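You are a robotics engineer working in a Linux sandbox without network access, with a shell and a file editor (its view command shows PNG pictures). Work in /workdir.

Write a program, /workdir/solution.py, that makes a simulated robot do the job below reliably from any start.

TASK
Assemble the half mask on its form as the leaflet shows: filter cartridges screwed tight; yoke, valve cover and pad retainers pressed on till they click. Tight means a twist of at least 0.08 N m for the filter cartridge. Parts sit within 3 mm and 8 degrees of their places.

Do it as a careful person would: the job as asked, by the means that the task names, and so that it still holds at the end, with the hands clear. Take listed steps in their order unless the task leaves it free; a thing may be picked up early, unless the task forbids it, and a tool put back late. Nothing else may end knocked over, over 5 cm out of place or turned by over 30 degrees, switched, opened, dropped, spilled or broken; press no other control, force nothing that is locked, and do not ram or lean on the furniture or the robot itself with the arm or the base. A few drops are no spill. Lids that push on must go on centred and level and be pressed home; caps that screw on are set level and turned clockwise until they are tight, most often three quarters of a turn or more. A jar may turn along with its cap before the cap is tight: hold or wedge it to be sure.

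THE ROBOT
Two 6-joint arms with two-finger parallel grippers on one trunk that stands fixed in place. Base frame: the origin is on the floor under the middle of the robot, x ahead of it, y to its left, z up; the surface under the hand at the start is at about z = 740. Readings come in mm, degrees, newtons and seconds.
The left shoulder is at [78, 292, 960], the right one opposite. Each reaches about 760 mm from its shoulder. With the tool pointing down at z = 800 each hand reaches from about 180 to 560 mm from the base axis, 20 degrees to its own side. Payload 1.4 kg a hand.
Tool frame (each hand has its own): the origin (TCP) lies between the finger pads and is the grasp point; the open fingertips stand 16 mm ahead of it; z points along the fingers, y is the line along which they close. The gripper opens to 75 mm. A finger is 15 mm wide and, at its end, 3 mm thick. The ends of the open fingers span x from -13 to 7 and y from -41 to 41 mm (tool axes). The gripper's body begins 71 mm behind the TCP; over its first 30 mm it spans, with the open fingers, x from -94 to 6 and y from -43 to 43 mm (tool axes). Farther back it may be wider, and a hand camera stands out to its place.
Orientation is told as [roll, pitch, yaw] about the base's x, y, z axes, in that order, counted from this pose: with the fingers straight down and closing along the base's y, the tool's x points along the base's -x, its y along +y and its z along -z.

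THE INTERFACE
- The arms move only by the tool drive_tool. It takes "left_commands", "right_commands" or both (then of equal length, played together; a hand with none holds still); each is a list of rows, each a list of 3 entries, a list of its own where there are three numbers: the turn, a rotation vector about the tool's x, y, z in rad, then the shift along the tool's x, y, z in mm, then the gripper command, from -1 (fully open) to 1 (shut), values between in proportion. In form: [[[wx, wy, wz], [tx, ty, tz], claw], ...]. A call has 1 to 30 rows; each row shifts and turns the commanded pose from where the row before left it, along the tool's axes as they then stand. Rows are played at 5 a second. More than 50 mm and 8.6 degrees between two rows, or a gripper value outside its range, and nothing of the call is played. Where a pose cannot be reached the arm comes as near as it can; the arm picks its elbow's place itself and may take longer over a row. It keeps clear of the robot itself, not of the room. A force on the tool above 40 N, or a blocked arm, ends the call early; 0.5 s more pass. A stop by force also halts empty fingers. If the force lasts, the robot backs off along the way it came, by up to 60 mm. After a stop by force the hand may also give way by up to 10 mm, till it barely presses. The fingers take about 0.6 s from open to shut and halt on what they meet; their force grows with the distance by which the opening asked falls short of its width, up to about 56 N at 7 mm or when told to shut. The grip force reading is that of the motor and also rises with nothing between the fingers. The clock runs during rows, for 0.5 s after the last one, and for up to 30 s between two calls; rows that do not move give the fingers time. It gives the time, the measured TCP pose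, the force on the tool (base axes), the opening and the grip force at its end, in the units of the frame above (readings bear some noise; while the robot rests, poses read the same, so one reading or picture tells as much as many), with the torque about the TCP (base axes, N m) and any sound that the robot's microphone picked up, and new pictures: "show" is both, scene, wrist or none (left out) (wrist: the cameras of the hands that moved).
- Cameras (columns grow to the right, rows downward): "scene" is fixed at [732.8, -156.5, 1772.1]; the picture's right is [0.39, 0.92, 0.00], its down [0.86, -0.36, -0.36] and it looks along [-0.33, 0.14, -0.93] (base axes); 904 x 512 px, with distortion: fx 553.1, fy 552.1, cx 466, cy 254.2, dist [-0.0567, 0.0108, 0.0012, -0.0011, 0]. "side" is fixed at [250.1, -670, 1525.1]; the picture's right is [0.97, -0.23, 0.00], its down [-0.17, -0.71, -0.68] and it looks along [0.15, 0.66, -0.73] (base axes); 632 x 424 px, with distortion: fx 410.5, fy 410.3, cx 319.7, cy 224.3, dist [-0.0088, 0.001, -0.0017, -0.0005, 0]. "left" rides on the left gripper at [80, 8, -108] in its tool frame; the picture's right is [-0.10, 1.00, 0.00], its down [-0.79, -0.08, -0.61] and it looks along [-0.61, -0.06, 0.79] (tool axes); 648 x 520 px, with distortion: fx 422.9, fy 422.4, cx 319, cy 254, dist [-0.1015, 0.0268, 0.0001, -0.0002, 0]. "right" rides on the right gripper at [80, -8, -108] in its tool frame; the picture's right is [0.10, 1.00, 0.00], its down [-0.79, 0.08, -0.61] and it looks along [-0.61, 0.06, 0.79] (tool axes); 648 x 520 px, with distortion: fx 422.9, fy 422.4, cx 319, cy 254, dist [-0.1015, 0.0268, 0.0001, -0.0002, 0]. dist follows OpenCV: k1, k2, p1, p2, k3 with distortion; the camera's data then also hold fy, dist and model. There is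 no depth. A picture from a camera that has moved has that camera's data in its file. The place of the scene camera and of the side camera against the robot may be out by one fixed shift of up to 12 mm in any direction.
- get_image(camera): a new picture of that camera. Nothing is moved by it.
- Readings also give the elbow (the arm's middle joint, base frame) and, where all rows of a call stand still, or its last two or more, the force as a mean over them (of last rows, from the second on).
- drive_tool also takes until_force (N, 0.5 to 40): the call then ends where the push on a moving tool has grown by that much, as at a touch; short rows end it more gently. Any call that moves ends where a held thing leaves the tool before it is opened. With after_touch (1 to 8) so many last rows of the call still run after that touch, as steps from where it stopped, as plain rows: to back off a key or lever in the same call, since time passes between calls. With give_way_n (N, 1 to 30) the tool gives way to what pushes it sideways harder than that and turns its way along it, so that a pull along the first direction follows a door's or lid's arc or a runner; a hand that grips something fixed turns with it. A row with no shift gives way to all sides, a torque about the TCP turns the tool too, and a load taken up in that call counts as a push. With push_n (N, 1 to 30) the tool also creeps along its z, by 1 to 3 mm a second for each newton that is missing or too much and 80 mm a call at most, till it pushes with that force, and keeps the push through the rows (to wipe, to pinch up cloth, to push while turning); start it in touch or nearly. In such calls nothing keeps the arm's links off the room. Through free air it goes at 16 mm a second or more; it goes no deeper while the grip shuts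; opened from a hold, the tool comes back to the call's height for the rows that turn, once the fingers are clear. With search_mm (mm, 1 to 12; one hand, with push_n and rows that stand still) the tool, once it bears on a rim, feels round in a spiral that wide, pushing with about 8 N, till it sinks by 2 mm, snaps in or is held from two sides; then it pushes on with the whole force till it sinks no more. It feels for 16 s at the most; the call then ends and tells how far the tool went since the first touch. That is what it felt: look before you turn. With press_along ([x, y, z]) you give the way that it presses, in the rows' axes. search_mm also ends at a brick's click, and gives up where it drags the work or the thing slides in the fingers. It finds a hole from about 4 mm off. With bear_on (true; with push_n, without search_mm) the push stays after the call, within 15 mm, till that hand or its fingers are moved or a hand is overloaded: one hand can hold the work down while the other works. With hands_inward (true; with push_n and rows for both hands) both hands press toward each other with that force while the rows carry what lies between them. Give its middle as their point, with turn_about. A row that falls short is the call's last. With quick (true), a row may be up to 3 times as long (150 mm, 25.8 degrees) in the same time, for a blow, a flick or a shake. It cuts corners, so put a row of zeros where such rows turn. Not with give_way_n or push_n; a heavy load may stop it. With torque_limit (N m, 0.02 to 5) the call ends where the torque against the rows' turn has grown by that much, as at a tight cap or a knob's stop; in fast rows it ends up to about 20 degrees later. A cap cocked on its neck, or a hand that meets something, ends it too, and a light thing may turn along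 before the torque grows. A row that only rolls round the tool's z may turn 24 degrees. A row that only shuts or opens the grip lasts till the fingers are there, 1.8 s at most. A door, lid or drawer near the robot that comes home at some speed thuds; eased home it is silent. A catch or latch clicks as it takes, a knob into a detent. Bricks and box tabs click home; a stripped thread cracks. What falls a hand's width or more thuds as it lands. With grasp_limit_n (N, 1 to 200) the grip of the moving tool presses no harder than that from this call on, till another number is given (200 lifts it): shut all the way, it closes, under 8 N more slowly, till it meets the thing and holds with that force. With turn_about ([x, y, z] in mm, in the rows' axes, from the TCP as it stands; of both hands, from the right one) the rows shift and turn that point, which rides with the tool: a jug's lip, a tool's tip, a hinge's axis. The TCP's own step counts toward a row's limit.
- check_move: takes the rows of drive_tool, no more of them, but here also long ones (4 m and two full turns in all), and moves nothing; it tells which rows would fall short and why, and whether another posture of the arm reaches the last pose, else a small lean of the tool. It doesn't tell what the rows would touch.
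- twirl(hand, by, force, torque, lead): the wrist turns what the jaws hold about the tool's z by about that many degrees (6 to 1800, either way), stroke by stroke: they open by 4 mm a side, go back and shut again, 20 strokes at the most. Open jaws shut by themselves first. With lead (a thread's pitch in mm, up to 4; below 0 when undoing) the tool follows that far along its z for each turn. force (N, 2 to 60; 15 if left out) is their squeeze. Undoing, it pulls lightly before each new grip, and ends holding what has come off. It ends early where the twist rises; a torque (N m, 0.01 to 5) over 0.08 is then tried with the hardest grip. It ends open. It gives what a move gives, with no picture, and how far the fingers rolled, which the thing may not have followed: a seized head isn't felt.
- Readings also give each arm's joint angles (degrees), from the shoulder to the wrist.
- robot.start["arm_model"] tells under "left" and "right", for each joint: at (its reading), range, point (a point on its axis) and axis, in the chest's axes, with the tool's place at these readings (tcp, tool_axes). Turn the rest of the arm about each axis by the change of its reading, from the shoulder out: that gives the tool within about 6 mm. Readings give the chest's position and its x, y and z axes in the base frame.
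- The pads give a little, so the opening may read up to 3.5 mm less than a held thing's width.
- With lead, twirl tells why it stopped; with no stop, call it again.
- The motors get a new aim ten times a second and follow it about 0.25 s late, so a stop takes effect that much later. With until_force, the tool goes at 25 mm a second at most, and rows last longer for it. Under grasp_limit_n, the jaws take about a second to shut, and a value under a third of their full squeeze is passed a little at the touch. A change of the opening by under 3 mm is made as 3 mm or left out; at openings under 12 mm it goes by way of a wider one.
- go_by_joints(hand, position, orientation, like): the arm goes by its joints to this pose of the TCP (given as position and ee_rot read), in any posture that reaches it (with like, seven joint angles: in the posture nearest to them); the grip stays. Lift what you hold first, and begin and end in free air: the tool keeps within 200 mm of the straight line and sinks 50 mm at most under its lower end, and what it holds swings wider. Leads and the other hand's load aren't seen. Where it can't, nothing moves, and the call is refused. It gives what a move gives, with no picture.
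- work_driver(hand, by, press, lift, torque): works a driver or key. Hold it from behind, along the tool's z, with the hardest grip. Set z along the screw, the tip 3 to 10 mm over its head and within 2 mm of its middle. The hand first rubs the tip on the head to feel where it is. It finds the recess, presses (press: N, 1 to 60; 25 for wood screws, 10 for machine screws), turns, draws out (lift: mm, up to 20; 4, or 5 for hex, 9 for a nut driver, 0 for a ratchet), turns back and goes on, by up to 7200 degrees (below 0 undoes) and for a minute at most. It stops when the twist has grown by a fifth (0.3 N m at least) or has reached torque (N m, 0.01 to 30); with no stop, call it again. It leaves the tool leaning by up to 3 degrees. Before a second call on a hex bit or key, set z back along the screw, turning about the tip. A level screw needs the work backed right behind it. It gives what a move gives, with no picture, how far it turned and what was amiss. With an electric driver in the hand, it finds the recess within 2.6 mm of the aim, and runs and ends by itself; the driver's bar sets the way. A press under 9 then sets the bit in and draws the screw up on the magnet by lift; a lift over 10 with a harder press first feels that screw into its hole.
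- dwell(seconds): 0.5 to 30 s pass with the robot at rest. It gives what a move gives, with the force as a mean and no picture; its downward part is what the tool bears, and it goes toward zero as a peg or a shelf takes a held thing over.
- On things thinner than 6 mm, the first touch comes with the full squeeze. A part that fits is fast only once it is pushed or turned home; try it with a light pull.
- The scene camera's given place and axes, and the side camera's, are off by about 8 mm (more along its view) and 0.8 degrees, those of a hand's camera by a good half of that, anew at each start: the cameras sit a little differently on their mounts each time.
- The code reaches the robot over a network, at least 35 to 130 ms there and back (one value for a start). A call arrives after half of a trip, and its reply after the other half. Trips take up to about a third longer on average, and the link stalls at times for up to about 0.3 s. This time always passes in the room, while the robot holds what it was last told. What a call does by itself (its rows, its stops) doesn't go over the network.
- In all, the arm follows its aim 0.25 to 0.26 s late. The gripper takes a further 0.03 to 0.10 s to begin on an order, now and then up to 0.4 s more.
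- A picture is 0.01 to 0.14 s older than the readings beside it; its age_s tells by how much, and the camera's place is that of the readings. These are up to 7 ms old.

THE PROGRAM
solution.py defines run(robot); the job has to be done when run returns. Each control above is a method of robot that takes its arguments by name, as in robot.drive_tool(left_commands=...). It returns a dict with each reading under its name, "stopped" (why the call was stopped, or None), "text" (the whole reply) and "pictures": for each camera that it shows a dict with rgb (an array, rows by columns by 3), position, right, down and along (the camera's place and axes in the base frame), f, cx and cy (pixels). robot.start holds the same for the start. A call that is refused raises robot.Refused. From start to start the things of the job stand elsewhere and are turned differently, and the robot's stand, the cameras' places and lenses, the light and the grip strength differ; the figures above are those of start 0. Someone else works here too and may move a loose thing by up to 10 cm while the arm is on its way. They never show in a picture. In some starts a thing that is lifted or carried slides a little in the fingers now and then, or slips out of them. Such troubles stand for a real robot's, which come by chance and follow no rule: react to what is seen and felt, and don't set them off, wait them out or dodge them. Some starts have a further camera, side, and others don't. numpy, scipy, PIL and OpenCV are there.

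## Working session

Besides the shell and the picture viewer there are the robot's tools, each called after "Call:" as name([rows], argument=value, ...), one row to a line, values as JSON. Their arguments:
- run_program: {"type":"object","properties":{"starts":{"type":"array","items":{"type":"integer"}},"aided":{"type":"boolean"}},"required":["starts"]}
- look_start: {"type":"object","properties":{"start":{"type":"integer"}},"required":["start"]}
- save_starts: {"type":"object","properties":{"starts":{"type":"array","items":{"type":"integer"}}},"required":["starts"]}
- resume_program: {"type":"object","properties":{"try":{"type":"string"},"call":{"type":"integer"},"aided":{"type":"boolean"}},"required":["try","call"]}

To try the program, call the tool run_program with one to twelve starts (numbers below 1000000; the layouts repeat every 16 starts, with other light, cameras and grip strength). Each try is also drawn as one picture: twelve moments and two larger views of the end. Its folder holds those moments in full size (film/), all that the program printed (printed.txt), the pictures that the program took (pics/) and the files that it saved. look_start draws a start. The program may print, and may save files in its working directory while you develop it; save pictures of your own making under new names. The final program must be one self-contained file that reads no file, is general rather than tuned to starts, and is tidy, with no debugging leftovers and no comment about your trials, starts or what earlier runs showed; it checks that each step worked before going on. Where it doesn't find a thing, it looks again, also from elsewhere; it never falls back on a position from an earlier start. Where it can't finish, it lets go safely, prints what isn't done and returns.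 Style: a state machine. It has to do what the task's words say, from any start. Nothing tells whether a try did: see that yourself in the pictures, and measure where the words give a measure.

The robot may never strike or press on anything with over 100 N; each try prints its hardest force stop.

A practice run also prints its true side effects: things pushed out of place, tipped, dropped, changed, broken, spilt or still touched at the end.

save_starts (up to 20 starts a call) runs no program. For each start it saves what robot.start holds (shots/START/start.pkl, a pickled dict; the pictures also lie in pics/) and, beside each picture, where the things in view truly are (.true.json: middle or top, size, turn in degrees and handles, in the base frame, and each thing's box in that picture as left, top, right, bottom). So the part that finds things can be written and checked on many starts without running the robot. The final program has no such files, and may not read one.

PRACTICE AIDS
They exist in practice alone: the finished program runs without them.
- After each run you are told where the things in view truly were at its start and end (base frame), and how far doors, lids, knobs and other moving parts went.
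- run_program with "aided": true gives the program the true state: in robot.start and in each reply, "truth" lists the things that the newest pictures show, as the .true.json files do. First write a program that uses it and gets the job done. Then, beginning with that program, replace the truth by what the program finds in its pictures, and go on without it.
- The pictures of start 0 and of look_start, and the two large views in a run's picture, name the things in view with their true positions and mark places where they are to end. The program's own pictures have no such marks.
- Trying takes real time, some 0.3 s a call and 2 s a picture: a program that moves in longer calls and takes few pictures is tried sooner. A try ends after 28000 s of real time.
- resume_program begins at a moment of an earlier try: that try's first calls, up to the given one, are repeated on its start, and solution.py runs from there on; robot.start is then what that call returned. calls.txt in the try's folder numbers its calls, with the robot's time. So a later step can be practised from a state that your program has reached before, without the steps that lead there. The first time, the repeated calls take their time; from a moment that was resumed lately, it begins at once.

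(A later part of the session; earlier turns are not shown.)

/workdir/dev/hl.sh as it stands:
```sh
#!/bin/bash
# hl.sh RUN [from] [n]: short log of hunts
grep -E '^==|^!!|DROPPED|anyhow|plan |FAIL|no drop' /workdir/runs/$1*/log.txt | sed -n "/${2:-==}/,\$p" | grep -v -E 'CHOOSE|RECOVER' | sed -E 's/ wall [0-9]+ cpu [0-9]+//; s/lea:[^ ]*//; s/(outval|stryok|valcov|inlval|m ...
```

```bash
cd /workdir/dev; ./hl.sh 055 == 110
```

```text
 plan cartridge [ 477.88 -247.64] 22.2 right tilt 20 w 57.5 loose 0 spot None
== c427 t669 FETCH cartridge right | 
== c445 t694 OFFER cartridge right | filcar:470,-256,781/-6/0 
DROPPED cartridge 110 (400, -200) 100
!! OFFER: dropped
== c450 t710 SURVEY cartridge right | filcar:470,-256,781/-6/0 
== c453 t718 INSPECT inlet valve right | 
 v004 see facepiece FAIL s 0.00 n 0 sur 0.0 at [ 559.8 -111.2 749.9] 1.4 
 v004 see inlet valve FAIL s 0.00 n 0 sur 0.0 at [ 562.7 -151.2 812.5] 0.0 
 plan cartridge [ 412.39 -136.9 ] 21.8 right tilt 20 w 57.5 loose 0 spot None
== c457 t725 FETCH cartridge right | 
== c472 t744 OFFER cartridge right | filcar:407,-145,782/-118/0 
DROPPED cartridge 100 (420, -300) 110
!! OFFER: dropped
== c477 t760 SURVEY cartridge right | filcar:407,-145,782/-118/0 
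== c479 t766 INSPECT inlet valve right | 
 v010 see facepiece FAIL s 0.00 n 0 sur 0.0 at [ 559.5 -111.3 749.9] 1.1 
 v010 see inlet valve FAIL s 0.00 n 0 sur 0.0 at [ 562.2 -151.3 812.5] 0.0 
 plan cartridge [ 442.99 -241.85] 22.2 right tilt 20 w 57.5 loose 0 spot None
== c483 t773 FETCH cartridge right | 
== c502 t796 OFFER cartridge right | filcar:435,-248,783/112/0 
DROPPED cartridge 20 [498.52 -42.45] 110
!! OFFER: dropped
== c506 t807 SURVEY cartridge right | filcar:435,-248,783/112/0 
== c511 t821 HUNT cartridge right | filcar:438,-59,765/57/50 
 v016 anyhow [438. -51. 755.] -> 0.83 [443. -52. 766.] lean 51 | filcar:438,-59,765/57/50 
 plan cartridge [454.41 -43.23] 9.7 right tilt -19 w 57.5 stray 51 spot None
== c519 t846 FETCH cartridge right | filcar:438,-59,765/57/50 
 plan cartridge [451.52 -46.66] 10.0 right tilt -18 w 57.5 stray 44 spot None
== c522 t852 FETCH cartridge right | filcar:438,-59,765/57/50 
== c546 t879 STAGE cartridge right | filcar:438,-59,789/57/50 
== c554 t898 INSPECT inlet valve right | 
 v026 see facepiece FAIL s 0.00 n 0 sur 0.0 at [ 559.7 -111.2 749.6] 1.1 
 v026 see inlet valve FAIL s 0.00 n 0 sur 0.0 at [ 562.4 -151.2 812.2] 0.0 
 plan cartridge [380.07 27.01] 22.3 right tilt 20 w 57.5 loose 0 spot None
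== c559 t908 FETCH cartridge right | 
== c574 t928 OFFER cartridge right | filcar:378,22,781/158/0 
DROPPED cartridge 10 [ 540.94 -131.33] 140
!! OFFER: dropped
== c577 t936 SURVEY cartridge right | filcar:378,22,781/158/0 
== c582 t950 HUNT cartridge right | filcar:547,-135,840/146/47 
 v032 anyhow [ 549. -143. 841.] -> 0.75 [ 552. -126. 839.] lean 48 | filcar:547,-135,840/146/47 
== c590 t978 DRAG cartridge right | filcar:547,-135,840/146/47 
!! DRAG: the cartridge is out of reach
== c591 t985 SURVEY cartridge right | filcar:547,-135,840/146/47 
== c596 t1000 HUNT cartridge right | filcar:547,-135,840/146/47 
 v034 anyhow [ 549. -143. 841.] -> 0.78 [ 553. -127. 838.] lean 47 | filcar:547,-135,840/146/47 
== c604 t1028 DRAG cartridge right | filcar:547,-135,840/146/47 
!! DRAG: the cartridge is out of reach
== c605 t1035 SURVEY cartridge right | filcar:547,-135,840/146/47 
== c610 t1049 HUNT cartridge right | filcar:547,-135,840/146/47 
 v036 anyhow [ 549. -143. 841.] -> 0.70 [ 551. -126. 839.] lean 48 | filcar:547,-135,840/146/47 
== c618 t1076 DRAG cartridge right | filcar:547,-135,840/146/47 
!! DRAG: the cartridge is out of reach
== c619 t1082 SURVEY cartridge right | filcar:547,-135,840/146/47 
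== c624 t1097 HUNT cartridge right | filcar:547,-135,840/146/47 
 v038 anyhow [ 549. -144. 841.] -> 0.70 [ 552. -126. 838.] lean 48 | filcar:547,-135,840/146/47 
== c632 t1123 DRAG cartridge right | filcar:547,-135,840/146/47 
!! DRAG: the cartridge is out of reach
== c633 t1129 SURVEY cartridge right | filcar:547,-135,840/146/47 
== c638 t1143 HUNT cartridge right | filcar:547,-135,840/146/47 
 v040 anyhow [ 549. -144. 841.] -> 0.73 [ 552. -127. 838.] lean 48 | filcar:547,-135,840/146/47 
== c646 t1170 FINISH cartridge right | filcar:547,-135,840/146/47 
!! Not done: the cartridge is not fitted.
!! Not done: the dust pad is not fitted.
!! Not done: the dust pad is not fitted.
!! Not done: the retainer is not fitted.
!! Not done: the retainer is not fitted.
== end c647 t1176 wall 390 done 7 troubles [0, 0, 0, 0, 0, 0, 0, 10, 0, 0, 0, 0]
```

```bash
cd /workdir/dev; ls; wc -l src/*; cat build.sh; cat cfg.py cfg4.py drop.py; cat st.py
```

```text
P.json
aik.py
arg.txt
bak
base.py
build.sh
cal2.py
cal3.py
calib.py
cfg.py
cfg2.py
cfg3.py
cfg4.py
d1.py
d2.py
d3.py
dbg.py
dbg_v1.py
drop.py
dv.py
dv2.py
e1.py
e2.py
e3.py
e4.py
e5.py
hand.pkl
hl.sh
kin.py
lg.sh
mont.py
mot0.py
mot1.py
off.py
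p1.py
pl.py
sag.pkl
shapes_dev.py
src
src_v1
st.py
sub.py
sv.py
t1.py
t10.py
t11.py
t12.py
t13.py
t14.py
t2.py
t20.py
t3.py
t4.py
t5.py
t6.py
t7.py
t8.py
t9.py
tr.py
vv.py
x0.py
x1.py
x10.py
x11.py
x12.py
x13.py
x14.py
x15.py
x16.py
x2.py
x3.py
x4.py
x5.py
x6.py
x7.py
x8.py
x9.py
xlib.py
    85 src/s10_math.py
   129 src/s20_shape.py
   159 src/s25_parts.py
   187 src/s30_fit.py
    54 src/s40_kinematics.py
    77 src/s50_map.py
   132 src/s55_things.py
   270 src/s60_arm.py
   165 src/s65_search.py
   340 src/s70_bench.py
   188 src/s80_plan.py
   419 src/s90_job.py
  2205 total
#!/bin/bash
# usage: build.sh extra.py ...   (concatenates src + extras)
cd /workdir/dev; cat src/s*.py "$@" > ../solution.py; python -c "import ast;ast.parse(open('/workdir/solution.py').read())"
STOP_AFTER = lambda job: sum(s.troubles for s in job.seats) > 6
RESUME='/workdir/runs/052_start118/state_427.pkl'
DROPS={7: [(140, (400, -200), 60), (110, (420, -300), 90), (20, (-60, 70), 110), (10, (-20, -20), 140)]}
STOP_AFTER = lambda job: job.state is State.SCREW
DROPS = {}
_offer = Job.offer
def offer_(self):
    todo = DROPS.get(self.seats.index(self.seat))
    if not todo: return _offer(self)
    lean, at, height = todo.pop(0); bench, arm = self.bench, self.arm; kind = arm.load.kind
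    if at[0] < 150: at = apply(self.seats[0].place, (*at, 0))[:2]
    Rs = Rotation.random(30000, random_state=len(todo)).as_matrix(); leans = np.arccos((Rs @ arm.in_hand[:3, 2])[:, 2]) / DEG
    All = Rs; T = None
    for less, h in itertools.product((0, 10, 20, 30), range(height, 200, 20)):
        Rs = All[np.abs(leans - lean + less) < 5]
        poses = np.array([pose(np.r_[at, bench.room.table + h] - R @ apply(arm.in_hand, kind.middle), R) for R in Rs])
        ok = (bench.comfort(arm, poses, 75) > 6) & (np.abs(Rs[:, 2, 1]) < .7) & (Rs[:, 2, 2] < .5)
        for k in sorted(np.flatnonzero(ok), key=lambda k: apart(poses[k], arm.tool)[1])[:8]:
            way = bench.way(arm, poses[k])
            if way is not None: T = poses[k]; break
        if T is not None: break
    if T is None: log('no drop pose'); return _offer(self)
    arm.go(way); thing, arm.load = arm.load, None; arm.grip(75)
    log('DROPPED', kind.name, lean - less, at, h); self.seat.troubles = 0
    thing.stands(arm.tool @ arm.in_hand, 50, state='missing'); raise Trouble('dropped')
Job.offer = offer_
# offline state loader: from st import *; job = load('043_start7', 74)
import glob,pickle,os,sys
os.makedirs('/tmp/st',exist_ok=True); _cwd=os.getcwd(); os.chdir('/tmp/st')
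exec(''.join(open(f).read() for f in sorted(glob.glob('/workdir/dev/src/s*.py'))+['/workdir/dev/dbg.py']))
os.chdir(_cwd)
class R:
    start=None; Refused=RuntimeError
def load(run,n):
    r=R(); job=DBG['job']=restore(r,'/workdir/runs/%s/state_%d.pkl'%(run,n)); return job
```

```bash
cd /workdir/dev; cat src/s80_plan.py
```

```text
# ---------------------------------------------------------------- choosing grips and ways

class Seat:
    """Where a part belongs, in the frame of the thing that takes it (mm).

    `mouth` and `rest` are heights over the seat: where the two first meet, and where the part lies before it is made fast.
    A press-on part is pushed with the fingertips `span` apart."""

    def __init__(self, kind, base, at, mouth, rest=0.0, yaw=0.0, within=0.7, span=None, screwed=False, leans=(0,)):
        self.kind, self.base, self.local, self.mouth, self.rest = kind, base, upright(at, yaw), mouth, rest
        self.within, self.span, self.screwed, self.leans = within, span, screwed, leans
        self.part, self.hold, self.pressed, self.done, self.troubles = None, None, False, False, 0

    @property
    def place(self):
        return self.base.part.place @ self.local


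Carry = collections.namedtuple("Carry", "score arm grip width spot", defaults=(-99.0, None, None, 0.0, None))


def opening(width):
    return min(75.0, width + 23)


def grip_comforts(bench, arm, thing, place, without=(), leans=(0,)):
    """The comfort of each of a thing's grips with it at `place`, or rolled about its own x by one of the `leans`."""
    kind, scores = thing.kind, np.full(len(thing.kind.grips), -99.0)
    for width, lean in itertools.product(np.unique(kind.widths), leans):
        some = kind.widths == width
        poses = place @ pose(turn=rot(X * lean * DEG)) @ kind.grips[some]
        scores[some] = np.maximum(scores[some], bench.comfort(arm, poses, opening(width), [thing, *without]) - 0.4 * abs(lean))
    return scores


def arrivals(kind, comforts):
    """For each grip, the best comfort at a goal over the turns that make no difference to the part; `comforts` is given the turn."""
    if kind.period:
        return np.max([comforts(upright((0, 0, 0), turn)) for turn in np.arange(0, 360, kind.period)], 0)
    return np.tile(comforts(np.eye(4)).reshape(len(Kind.AROUND), -1).max(0), len(Kind.AROUND))


def best_carry(kind, takes, gives, steepness):
    """The best arm and grip from each arm's comforts at both ends; tilts over 30 degrees cost by `steepness`."""
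    best = Carry()
    for arm in takes:
        take, give = takes[arm], gives[arm]
        score = np.minimum(take, give) + 0.25 * (take + give) - kind.costs - 0.12 * np.abs(kind.tilts - 12) - steepness * np.maximum(kind.tilts - 30, 0) ** 2
        score[np.minimum(take, give) < 0] = -99
        best = max(best, Carry(score.max(), arm, kind.grips[score.argmax()], kind.widths[score.argmax()]), key=lambda carry: carry.score)
    return best


def free_spots(bench, thing, near):
    """Places on the bare table with room for a thing, the handiest first."""
    x, y = np.mgrid[280:481:25, -330:331:30].reshape(2, -1)
    gaps = clearances(np.c_[x, y, np.full(len(x), -1e3), np.full(len(x), thing.kind.radius)], bench.lumps([thing]))
    bare = ndimage.map_coordinates(bench.openness, (np.c_[x, y] - Survey.GRID[0, 0]).T / Survey.STEP, order=1) - thing.kind.radius
    handy = np.minimum(gaps, 55) - 100 * (bare < 5) - 0.12 * np.abs(x - 380) - 0.08 * np.hypot(x - near[0], y - near[1]) - 0.1 * np.maximum(np.abs(y) - 120, 0)
    spots = []
    for k in np.argsort(-handy):
        if gaps[k] > 14 and all(np.hypot(x[k] - a, y[k] - b) > 70 for a, b, _ in spots):
            spots.append((x[k], y[k], bench.room.table))
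    return spots


def plan_carry(bench, thing, seat):
    """The carry that brings a thing to its seat, or else to a spot on the table from which it will go there well."""
    kind, arms = thing.kind, bench.arms.values()
    takes = {arm: grip_comforts(bench, arm, thing, thing.place) for arm in arms}
    gives = {arm: arrivals(kind, lambda turn: grip_comforts(bench, arm, thing, seat.place @ turn, [seat.base.part], seat.leans)) for arm in arms}
    best, ideal = best_carry(kind, takes, gives, 0.04), best_carry(kind, gives, gives, 0.04).score
    if max(take.max() for take in takes.values()) < 0:
        return best
    for at, yaw in itertools.product(free_spots(bench, thing, seat.place[:2, 3])[:5], np.arange(0, max(kind.period, 1), 30)):
        if best.score > min(12, ideal - 9):
            break
        spot = upright(at, yaw_of(seat.place) + wrap(yaw * 7 % max(kind.period, 1)))
        there = {arm: grip_comforts(bench, arm, thing, spot) for arm in arms}
        onward = best_carry(kind, there, gives, 0.04)
        first = best_carry(kind, takes, {arm: arrivals(kind, lambda turn: there[arm] if np.allclose(turn, np.eye(4)) else
                                                       grip_comforts(bench, arm, thing, spot @ turn)) for arm in arms}, 0.0)
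        score = min(first.score + 6, onward.score - 5)
        if score > best.score:
            best = first._replace(score=score, spot=spot)
    return best


def plan_rescue(bench, thing):
    """The carry for a stray part: the fingers close across its axis, and come as nearly from its top as they can."""
    kind, place, best = thing.kind, thing.place, Carry()
    deeper = 0.15 * kind.widths[0] * np.sin(min(lean_of(place), 90) * DEG)
    level = upright(apply(place, kind.middle) - kind.middle - Z * deeper, yaw_of(place) * bool(kind.period))
    grips = inv(place) @ level @ kind.grips
    askew, tilts = np.abs(grips[:, 2, 1]), np.arctan2(-grips[:, 2, 0], -grips[:, 2, 2]) / DEG
    for arm in bench.arms.values():
        comforts = grip_comforts(bench, arm, thing, level)
        score = np.minimum(comforts, 12) - 30 * askew - 0.4 * np.maximum(np.abs(tilts - 10) - 30, 0) - 0.05 * np.abs(kind.tilts - 12) - kind.costs
        score[(comforts < 0) | (askew > 0.3)] = -99
        best = max(best, Carry(score.max(), arm, grips[score.argmax()], kind.widths[score.argmax()]), key=lambda carry: carry.score)
    return best


def plan_stance(bench, arm, goal, without, leans=(0,), any_turn=False, about=X):
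    """How the held part is best turned and rolled as it comes down on a goal, given how it lies in the hand; None if it cannot."""
    kind = arm.load.kind
    turns = np.arange(0, 360, 5 if any_turn or not kind.period else kind.period)
    stances = np.array([upright((0, 0, 0), turn) @ pose(turn=rot(about * lean * DEG)) for lean in leans for turn in turns])
    scores = bench.comfort(arm, goal @ stances @ inv(arm.in_hand), arm.width + 10, without) - 0.4 * np.repeat(np.abs(leans), len(turns))
    return stances[scores.argmax()] if scores.max() > -90 else None


def plan_rest(bench, arm, spot):
    """The pose in which the held part is let go at a spot: on the table, else just over it, else as upright as the hand can hold it."""
    about, rim = arm.in_hand[1, :3], np.vstack([data[:, 0] for data, *_ in arm.load.kind.shape.edges])
    options = [(height, 0, any_turn) for height in (0, 3, 6, 10) for any_turn in (False, True)]
    options += [(2 - min((rim @ rot(about * lean * DEG)[2]).min(), 0), lean, True) for size in range(8, 140, 8) for lean in (-size, size)]
    for height, lean, any_turn in options:
        stance = plan_stance(bench, arm, raised(spot, height), [], (lean,), any_turn, about)
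        if stance is not None:
            return raised(spot, height) @ stance
    return None


def plan_spot(bench, arm):
    """A spot on the table where the held part can be set down, as upright as may be."""
    rests = {at: plan_rest(bench, arm, upright(at)) for at in free_spots(bench, arm.load, arm.tool[:2, 3])}
    leans = {at: lean_of(rest) + 2 * rank for rank, (at, rest) in enumerate(rests.items()) if rest is not None}
    if not leans:
        raise Trouble(f"there is no room for the {arm.load.kind.name}")
    return upright(min(leans, key=leans.get))


def plan_drag(bench, thing):
    """The arm, the tool's pose with the shut fingertips just behind a thing, and the shift by which they draw it to a handier place.
    The yoke is drawn by its nearer end, which also swings it round."""
    kind, middle, options = thing.kind, np.r_[apply(thing.place, thing.kind.middle)[:2], bench.room.table], []
    lumps, shares = bench.lumps([thing]), np.linspace(0, 1, 8)[:, None]
    for arm, angle, length in itertools.product(bench.arms.values(), np.arange(0, 360, 20), (45, 75)):
        way = rot(Z * angle * DEG)[:, 0]
        gaps = clearances(np.c_[(middle + shares * length * way)[:, :2], np.full(8, -1e3), np.full(8, kind.radius)], lumps)
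        if gaps.min() > min(gaps[0] - 2, 5):
            options.append((0.3 * min(gaps[-1], 30) - 0.15 * abs(np.hypot(*(middle + length * way - waist(arm.hand))[:2]) - 400), arm, way, length))
    leans = np.array(list(itertools.product((-20, 0, 20), range(5, 66, 3), range(-60, 61, 30))))
    for _, arm, way, length in sorted(options, key=lambda option: -option[0])[:14]:
        out, lengthwise = middle - waist(arm.hand), thing.place[:3, 0]
        anchor, half = (middle - 25 * np.copysign(1, lengthwise @ out) * lengthwise, 10) if kind is YOKE else (middle, kind.radius)
        axes = [leaning(bearing_of(out) + turn, tilt) @ rot(Z * roll * DEG) for turn, tilt, roll in leans]
        for behind in np.arange(7, 45, 6):
            poses = np.array([pose(anchor - (half + behind) * way + 4 * Z - R @ TIP, R) for R in axes])
            scores = bench.comfort(arm, poses, 0, rise=20) - np.abs(leans) @ (0.1, 0.15, 0.1)
            T, shift = poses[scores.argmax()], (behind + length) * way
            if scores.max() > -90 and bench.comfort(arm, np.array([moved(T, step) for step in shares * shift]), 0, [thing], rise=20).min() > 0:
                return arm, T, shift
    raise Trouble(f"the {kind.name} is out of reach")


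def plan_push(bench, point, span, without, facing=None):
    """The arm and the tool's axes for pushing down on a point, as upright as can be; if given, near the azimuth `facing`."""
    best = (-np.inf, None, None)
    for arm in bench.arms.values():
        bearing = bearing_of(point - waist(arm.hand))
        azimuths = bearing + np.arange(-40, 41, 5)
        for tilt in np.arange(4, 50, 2):
            poses = np.array([pose(point - R @ TIP, R) for R in (leaning(azimuth, tilt) for azimuth in azimuths)])
            scores = np.minimum(bench.comfort(arm, poses, span, without, rise=20), 11) - 0.8 * tilt - 0.08 * np.abs(azimuths - bearing)
            if facing is not None:
                scores -= 0.6 * np.maximum(np.abs(wrap(azimuths - facing)) - 12, 0)
            best = max(best, (scores.max(), arm, poses[scores.argmax(), :3, :3]), key=lambda option: option[0])
    if best[0] < -90:
        raise Trouble("no hand can push there")
    return best[1:]


def plan_strokes(bench, thing):
    """The arm, the tilt and the arc of azimuths (first, last) over which a cartridge is turned at one grip."""
    azimuths, best = np.arange(-120, 120, 3.0), (0, None)
    for arm, tilt in itertools.product(bench.arms.values(), np.arange(10, 46, 5)):
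        poses = np.array([pose(thing.place[:3, 3]) @ thing.kind.grip(0, 0, azimuth, tilt) for azimuth in azimuths])
        arcs, count = ndimage.label(bench.comfort(arm, poses, 68, [thing], rise=10) > 7)
        for arc in (azimuths[arcs == k + 1] for k in range(count)):
            half = min(np.ptp(arc), 96) / 2
            best = max(best, (2 * half - 0.6 * tilt, arm, tilt, arc.mean() + half, arc.mean() - half), key=lambda option: option[0])
    if best[1] is None:
        raise Trouble("no hand can turn it")
    return best[1:]
```

```bash
cd /workdir/dev; cat src/s90_job.py
```

```text
# ---------------------------------------------------------------- the job

def leaflet_seats(form):
    """The seats in the leaflet's order."""
    stand = Seat(FORM, None, (0, 0, 0), 0)
    stand.part = form
    mask = Seat(FACEPIECE, stand, (0, 0, PLATE[2]), 16, within=1.2)
    sides = [PORTS["left"], PORTS["right"]]
    cartridges = [Seat(CARTRIDGE, mask, (*port, 57.7), 9, rest=6, within=0.5, screwed=True) for port in sides]
    return [mask,
            Seat(YOKE, mask, (*LUG, 52), 10.1, rest=1.2, yaw=90, within=0.6, span=21, leans=tuple(range(-20, 21, 4))),
            Seat(OUTLET, mask, (*PORTS["chin"], 62.6), 4.1),
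            *[Seat(INLET, mask, (*port, 62.6), 4.1) for port in sides],
            Seat(COVER, mask, (*PORTS["chin"], 58.4), 8.3, rest=1.2, span=10),
            *cartridges,
            *[Seat(PAD, cartridge, (0, 0, 32), 4, within=0.8) for cartridge in cartridges],
            *[Seat(RETAINER, cartridge, (0, 0, 31.8), 5, rest=1.2, span=10) for cartridge in cartridges]]


State = enum.Enum("State", "SURVEY CALIBRATE CHOOSE HUNT DRAG FETCH STAGE OFFER INSPECT RETAKE PRESS SCREW RECOVER FINISH END")


class Job:
    """The state machine. Each state is a method that gives the next state; a Trouble leads to RECOVER."""

    PATIENCE = 10

    def __init__(self, robot):
        self.robot = robot
        self.bench = Bench(robot, [FORM, LEAFLET, FACEPIECE, YOKE, OUTLET, INLET, INLET, COVER] + 2 * [CARTRIDGE, PAD, RETAINER])
        self.seats = leaflet_seats(self.bench.all(FORM)[0])
        self.state, self.calibrated, self.hunted, self.shaken = State.SURVEY, False, False, False
        self.arm, self.thing, self.carry, self.clicked = None, None, None, False

    @property
    def seat(self):
        return next((seat for seat in self.seats if not seat.done), None)

    def step(self):
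        try:
            self.state = getattr(self, self.state.name.lower())()
        except (Trouble, self.robot.Refused) as trouble:
            print(f"{self.state.name}: {trouble}")
            if self.state is State.FINISH:
                self.state = State.END
            elif self.seat is None or self.seat.troubles >= self.PATIENCE + 3:
                self.state = State.FINISH
            else:
                self.seat.troubles += 1
                self.state, self.shaken = State.RECOVER, self.shaken or self.state is State.OFFER

    # ---- finding the parts

    def survey(self):
        """After a trouble, a part that does not show plainly is left to the hunt, unless that has just failed."""
        bench, kind = self.bench, self.seat.kind
        if self.calibrated and self.seat.troubles and not self.hunted:
            bench.survey([], wary=kind)
        else:
            bench.survey([kind] if bench.all(FORM, "fixed") else [FORM, kind])
        if not bench.all(FORM, "fixed"):
            raise Trouble("the form is not to be seen")
        self.hunted = False
        return State.CHOOSE if self.calibrated else State.CALIBRATE

    def calibrate(self):
        """Each hand looks at the form from several sides, which tells its camera's place and its joints' offsets."""
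        bench, form = self.bench, self.bench.all(FORM)[0]
        for arm in bench.arms.values():
            found = 0
            for turn, distance in ((0, 290), (-35, 270), (35, 250)):
                view = bench.look_at(arm, raised(form.place, 20)[:3, 3], turn, distance)
                found += bool(view and form in bench.see_all(arm, view))
            if not found:
                raise Trouble("the form is not where it seemed to be")
        self.calibrated = True
        return State.SURVEY

    def choose(self):
        bench, seat = self.bench, self.seat
        if seat is None or seat.troubles >= self.PATIENCE:
            return State.FINISH
        if seat.part:
            return State.INSPECT
        plans = [(plan_rescue(bench, thing), thing) for thing in bench.all(seat.kind, "stray")]
        if not plans and bench.all(seat.kind, "missing") and not self.hunted:
            return State.HUNT
        if not plans and self.shaken:
            self.doubt_unfastened()
            return State.CHOOSE
        plans = plans or [(plan_carry(bench, thing, seat), thing) for thing in bench.all(seat.kind, "loose")]
        if not plans:
            raise Trouble(f"no {seat.kind.name} is to be seen")
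        self.carry, self.thing = max(plans, key=lambda plan: plan[0].score)
        if self.carry.score < -90:
            return State.DRAG
        self.arm = bench.use(self.carry.arm)
        return State.FETCH

    def doubt_unfastened(self):
        """After a mishap, the valves and pads that nothing holds down yet are to be inspected again."""
        self.shaken = False
        for seat in self.seats:
            if seat.done and seat.kind.softness:
                seat.done = any(other.done and (other.span or other.screwed) and other.base is seat.base
                                and np.allclose(other.local[:2, 3], seat.local[:2, 3]) for other in self.seats)

    def hunt(self):
        self.seat.troubles += 1
        self.hunted, self.shaken = not self.bench.hunt(self.bench.all(self.seat.kind, "missing")[0]), True
        return State.CHOOSE

    # ---- carrying

    def find_again(self):
        """See the chosen part from nearby; tells whether it still lies as it was planned for."""
        thing, planned = self.thing, self.thing.place
        if not self.bench.see_anew(self.arm, self.arm.view(), thing):
            self.bench.mirages.append((thing.kind, thing.place[:3, 3]))
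            thing.state = "missing"
            raise Trouble(f"the {thing.kind.name} is not where it was")
        return np.all(np.less(apart(planned, thing.place), 6))

    def drag(self):
        """Draw a part that no grip reaches over the table, with the shut fingertips behind it."""
        bench, thing = self.bench, self.thing
        arm, T, shift = plan_drag(bench, thing)
        self.arm, touch = bench.use(arm), inv(thing.place) @ T
        arm.grip(75)
        bench.approach(arm, T, thing.kind.height + 35)
        if not self.find_again():
            return State.CHOOSE
        T = thing.place @ touch
        arm.grip(0, grasp_limit_n=10)
        arm.settle(raised(T, thing.kind.height + 2), TIP, 1.5, 2.5, tries=3)
        for goal, speed in ((T, 3), (moved(T, shift), 5), (moved(T, shift - 8 * unit(shift)), 3)):
            arm.move(goal, speed, free=False)
        arm.move(raised(arm.seen_tool(), 25), speed=6)
        thing.state = "missing"
        self.seat.troubles += 1
        return State.SURVEY

    def fetch(self):
        bench, arm, thing = self.bench, self.arm, self.thing
        kind, grip, width, stray = thing.kind, self.carry.grip, self.carry.width, thing.state == "stray"
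        over = kind.height - kind.level + stray * 0.3 * width
        arm.grip(opening(width))
        bench.approach(arm, thing.place @ grip, over + 45)
        if not self.find_again():
            return State.CHOOSE
        for height in (over + 8, 0, 0, 0, 0):
            if apart(arm.seen_tool(), thing.place @ grip)[0] < 1.5:
                break
            arm.settle(raised(thing.place @ grip, height), within=2.5 if height else 1.0, level=3.0 if height else 1.3, tries=4)
            thing.loosen(0.3)
            if not bench.see(arm, arm.view(), thing) and height:
                raise Trouble(f"the {kind.name} is not where it was")
        if kind.ledge:
            arm.grip(width + 3)
            arm.move(raised(thing.place @ grip, -kind.ledge), speed=2, free=False)
        arm.take(thing, grip, width)
        arm.move(raised(arm.seen_tool(), 25), speed=8)
        bench.see_load(arm, arm.view())
        return State.OFFER if self.carry.spot is None and not stray else State.STAGE

    def stage(self):
        """Set the held part down on the table, where it can be gripped anew. One that is not upright yet is looked for again."""
        bench, arm, thing = self.bench, self.arm, self.arm.load
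        rest = plan_rest(bench, arm, plan_spot(bench, arm) if self.carry.spot is None else self.carry.spot)
        if rest is None:
            raise Trouble(f"the {thing.kind.name} cannot be set down")
        bench.approach(arm, rest @ inv(arm.in_hand), 22)
        bench.see_load(arm, arm.view())
        arm.move(raised(rest, -4) @ inv(arm.in_hand), speed=3, free=False)
        place = arm.seen_tool() @ arm.in_hand
        arm.relax()
        arm.let_go(16)
        thing.stands(upright((*place[:2, 3], bench.room.table), yaw_of(place)), 2.5)
        arm.move(raised(arm.seen_tool(), 28), speed=5)
        if lean_of(place) > 20:
            thing.state, self.hunted = "missing", False
        else:
            bench.see_anew(arm, arm.view(), thing)
        return State.CHOOSE

    def sight(self, sunk=False):
        """The held part's pose against its seat, both from one picture. A sunk part may be hidden, and so may the form."""
        bench, arm, seat = self.bench, self.arm, self.seat
        for _ in range(3):
            view = arm.view()
            base, load = bench.see(arm, view, seat.base.part), bench.see_load(arm, view)
            if (base or seat.base.kind is FORM) and (load or sunk):
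                return inv(seat.place) @ arm.seen_tool() @ arm.in_hand
            seat.base.part.loosen(2, 3 if seat.screwed else 0.5)
        raise Trouble(f"the {seat.kind.name} or its seat is not to be seen")

    def align(self, stance, height):
        """Bring the held part to rest right over its seat. A cartridge that its thread has caught meanwhile stays there."""
        arm, seat = self.arm, self.seat
        for tries in range(9):
            arm.settle(raised(seat.place, height) @ stance @ inv(arm.in_hand), arm.in_hand[:3, 3], seat.within, 2.0)
            miss = self.sight()[:3, 3] - raised(stance, height)[:3, 3]
            if seat.screwed and miss[2] < seat.mouth - height:
                return arm.move(raised(arm.seen_tool(), -12), speed=3, free=False)
            if np.hypot(*miss[:2]) < seat.within + 0.04 * tries and abs(miss[2]) < 2.8:
                return
        raise Trouble(f"the {seat.kind.name} does not come to rest over its seat")

    def lower(self, stance):
        """Come down on the seat, less far if the part leans; gives None if it went in, else how it lies.
        One that snaps on may feel for its way."""
        arm, seat = self.arm, self.seat
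        sunk = min(seat.mouth - 2.0, seat.rest + 4 + 0.25 * lean_of(stance))
        arm.move(raised(seat.place, seat.rest - 2.5 + 0.018 * lean_of(stance) ** 2) @ stance @ inv(arm.in_hand), speed=3, free=False)
        lie = self.sight(sunk=True)
        if lie[2, 3] > sunk and seat.span:
            arm.feel_for_seat()
            lie = self.sight(sunk=True)
            if sunk < lie[2, 3] < seat.mouth - 2:
                arm.move(raised(arm.seen_tool(), seat.rest - lie[2, 3]), speed=2, free=False)
                lie = self.sight(sunk=True)
        return None if lie[2, 3] < sunk else lie

    def offer(self):
        """Put the held part on its seat. A cartridge is let go just over its thread, which would else catch it with a jolt."""
        bench, arm, seat = self.bench, self.arm, self.seat
        stance = plan_stance(bench, arm, seat.place, [seat.base.part], seat.leans)
        if stance is None:
            raise Trouble(f"the {seat.kind.name} lies badly in the hand")
        seat.base.part.loosen(0.5, 0.2)
        bench.approach(arm, seat.place @ stance @ inv(arm.in_hand), seat.mouth + 20)
        if seat.screwed:
            arm.grip(0, grasp_limit_n=10)
        self.sight()
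        arm.heard = ""
        for _ in range(6):
            self.align(stance, seat.mouth + (7.5 if seat.screwed else 5))
            stuck = None if seat.screwed else self.lower(stance)
            if stuck is None:
                break
            off_the_rim = np.clip(12 * (stuck[:2, 2] - stance[:2, 2]), -0.7, 0.7)
            stance[:2, 3] = np.clip(stance[:2, 3] + off_the_rim, -1.4, 1.4)
            arm.move(raised(arm.seen_tool(), 12), speed=4)
        else:
            raise Trouble(f"the {seat.kind.name} does not go on")
        for _ in range(3 * (seat.kind is PAD)):
            sunk = seat.mouth + 0.5 - apply(inv(seat.place) @ arm.seen_tool(), TIP)[2]
            if sunk > 0:
                arm.move(raised(arm.seen_tool(), sunk + 0.6), speed=1.5, free=False)
        seat.part, seat.hold = arm.load, (arm, stance @ inv(arm.in_hand), self.carry.width)
        if not seat.screwed:
            arm.relax()
        arm.let_go(5 if seat.screwed or seat.kind.softness else 11)
        seat.part.stands(raised(seat.place, seat.rest), 1, 2, "fixed")
        if seat.screwed:
            arm.grip(68)
        arm.move(raised(arm.seen_tool(), 25), speed=4)
        self.clicked = "snap" in arm.heard
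        return State.INSPECT

    # ---- checking and fastening

    def measure(self, seat, arm, view):
        """A placed part's offset from its seat, both from one picture; None if either does not show."""
        seat.base.part.loosen(0.5, 0.2)
        seat.part.stands(raised(seat.place, seat.rest / 2), 1.5, 1 + seat.rest / 2, "fixed")
        base, part = self.bench.see(arm, view, seat.base.part), self.bench.see(arm, view, seat.part)
        return inv(base.T @ seat.local) @ part.T if base and part else None

    def seated(self, height, aside=2.5):
        """Whether the part is seen on its seat, at most that far over and beside it; if it is not, the hand looks from elsewhere too."""
        arm, seat = self.arm, self.seat
        for turn in (None, 0, 35, -35):
            view = arm.view() if turn is None else self.bench.look_at(arm, seat.place[:3, 3], turn, 210)
            lie = view and self.measure(seat, arm, view)
            if lie is not None and np.hypot(*lie[:2, 3]) < aside and lie[2, 3] < height:
                return True
        return False

    def inspect(self):
        seat = self.seat
        self.arm = self.bench.use(seat.hold[0])
        if not (self.seated(6.5, 3.5) if seat.kind is YOKE and seat.troubles % 2 == 0 else self.seated(seat.rest + 2.2)):
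            return State.RETAKE
        if seat.screwed or seat.span:
            return State.SCREW if seat.screwed else State.PRESS
        seat.done = True
        return State.CHOOSE

    def retake(self):
        """Grip a part that lies askew on its seat as it was held before, and lift it off to begin anew. If the fingers meet none, it is gone."""
        bench, seat = self.bench, self.seat
        (arm, grip, width), part, seat.part = seat.hold, seat.part, None
        print(f"The {seat.kind.name} is not on its seat.")
        seat.troubles += 1
        self.arm, self.shaken, part.state = bench.use(arm), True, "missing"
        arm.grip(opening(width))
        bench.approach(arm, seat.place @ grip, 45)
        bench.see(arm, arm.view(), seat.base.part)
        part.stands(raised(seat.place, seat.rest + 2.5), 2, 2, "missing")
        arm.settle(part.place @ grip, within=1.2, level=2.0, tries=3)
        arm.take(part, grip, width)
        if seat.screwed:
            arm.move(turned(arm.seen_tool(), Z * 25 * DEG, part.place[:3, 3]), speed=10, free=False)
        arm.move(raised(arm.seen_tool(), 25), speed=4)
        bench.see_load(arm, arm.view())
        return State.RECOVER

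    def press(self):
        """Push with the fingertips, ever harder, till the part clicks. The arm bears its hardest push only briefly: that is for later tries."""
        bench, seat = self.bench, self.seat
        part, height = seat.part, seat.kind.height + seat.rest
        arm, axes = plan_push(bench, apply(seat.place, Z * height), seat.span, [seat.base.part] + [s.part for s in self.seats if s.base is seat.base],
                              yaw_of(seat.base.part.place) if seat.kind.period else None)
        self.arm = bench.use(arm)

        def at(rise):
            return pose(apply(seat.place, Z * (height + rise)) - axes @ TIP, axes)

        hover = 5 + 1.8 * max(apply(inv(seat.place), part.place[:3, 3])[2] - seat.rest - 0.7, 0)
        arm.grip(seat.span)
        bench.approach(arm, at(0), hover + 11)
        for _ in range(2):
            if not bench.see(arm, arm.view(), seat.base.part):
                raise Trouble(f"the seat of the {seat.kind.name} is not to be seen")
            arm.settle(at(hover), TIP, 1.0, 2.5)
        arm.heard = ""
        arm.move(at(-1), speed=3, free=False)
        T, force, stop = at(-1), 0, None
        slant, aims = (9, (6, 11, 15, 18, 34)) if seat.pressed else (5, (6, 10, 13, 16, 19, 22, 25, 30))
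        way, seat.pressed = -Z + np.tan(slant * DEG) * unit((T[:3, 3] - waist(arm.hand)) * (1, 1, 0)), True
        for aim in aims:
            stop, force = arm.work([(T, way * f) for f in np.linspace(force, aim, 4)[1:]], TIP), aim
            if stop or "snap" in arm.heard or self.clicked and force > 12:
                break
        if not stop:
            arm.work([(T, way * f) for f in np.linspace(force, 0, 8)[1:]], TIP)
        arm.move(at(25))
        self.clicked |= "snap" in arm.heard
        if not self.clicked or not self.seated(2.2):
            raise Trouble(f"the {seat.kind.name} did not click home")
        seat.done = True
        return State.CHOOSE

    def screw(self):
        """Turn a cartridge clockwise, stroke by stroke, till the twist stops the hand twice at the same place."""
        bench, seat = self.bench, self.seat
        part = seat.part
        arm, tilt, first, last = plan_strokes(bench, part)
        self.arm, home = bench.use(arm), part.kind.grip(0, 0, 0, tilt)
        point = apply(inv(home), 28 * Z)

        def at(azimuth):
            return upright(part.place[:3, 3], azimuth) @ home

        def stroke():
            start = yaw_of(arm.seen_tool() @ inv(home))
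            arm.grip(0, grasp_limit_n=12)
            if abs(arm.width - part.kind.widths[0] + 1.5) > 5:
                raise Trouble("the fingers did not meet the cartridge")
            azimuths = start + (last - start) * eased(int(abs(last - start) / 3.6) + 1)
            arm.work([(at(start), -Z * force) for force in (2, 4)], point)
            stop = arm.work([(at(azimuth), -4 * Z) for azimuth in azimuths], point, torque_limit=0.25)
            end = yaw_of(arm.seen_tool() @ inv(home))
            if not stop:
                arm.work([(at(end), -Z * force) for force in (2, 0)], point)
            arm.grip(68)
            arm.follow(joints_for(arm.hand, inv(arm.drift) @ np.array([at(a) for a in end + (first - end) * eased(int(abs(first - end) / 6) + 2)])))
            return start - end, stop

        arm.grip(68)
        bench.approach(arm, at(first), 28)
        turned_by, stops = 0.0, 0
        while stops < 2:
            part.loosen(0.5, 1)
            if not bench.see(arm, arm.view(), part) or turned_by > 1300:
                raise Trouble("the cartridge does not draw down its thread")
            arm.settle(at(first), within=1.0, level=2.0, tries=3)
            angle, stop = stroke()
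            turned_by, stops = turned_by + angle, (stops + 1 if angle < 25 else 1) if stop else 0
        arm.move(raised(arm.seen_tool(), 28), speed=6)
        if not self.seated(2.0):
            raise Trouble("the cartridge is stuck over its seat")
        seat.done = True
        return State.CHOOSE

    # ---- troubles and the end

    def recover(self):
        """Back off; a part that is still in the hand goes down on the table."""
        bench = self.bench
        for arm in bench.arms.values():
            if arm.load:
                bench.back_off(arm)
                self.arm, self.carry = arm, Carry()
                return State.STAGE
        if self.arm:
            self.arm.grip(min(75, self.arm.width + 12))
            bench.back_off(self.arm)
        return State.SURVEY

    def finish(self):
        for seat in self.seats:
            if not seat.done:
                print(f"Not done: the {seat.kind.name} is not fitted.")
        for arm in self.bench.arms.values():
            if arm.load:
                arm.let_go(12)
            self.bench.back_off(arm)
            self.bench.park(arm)
        return State.END


def run(robot):
    job = Job(robot)
    while job.state is not State.END:
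        job.step()
```

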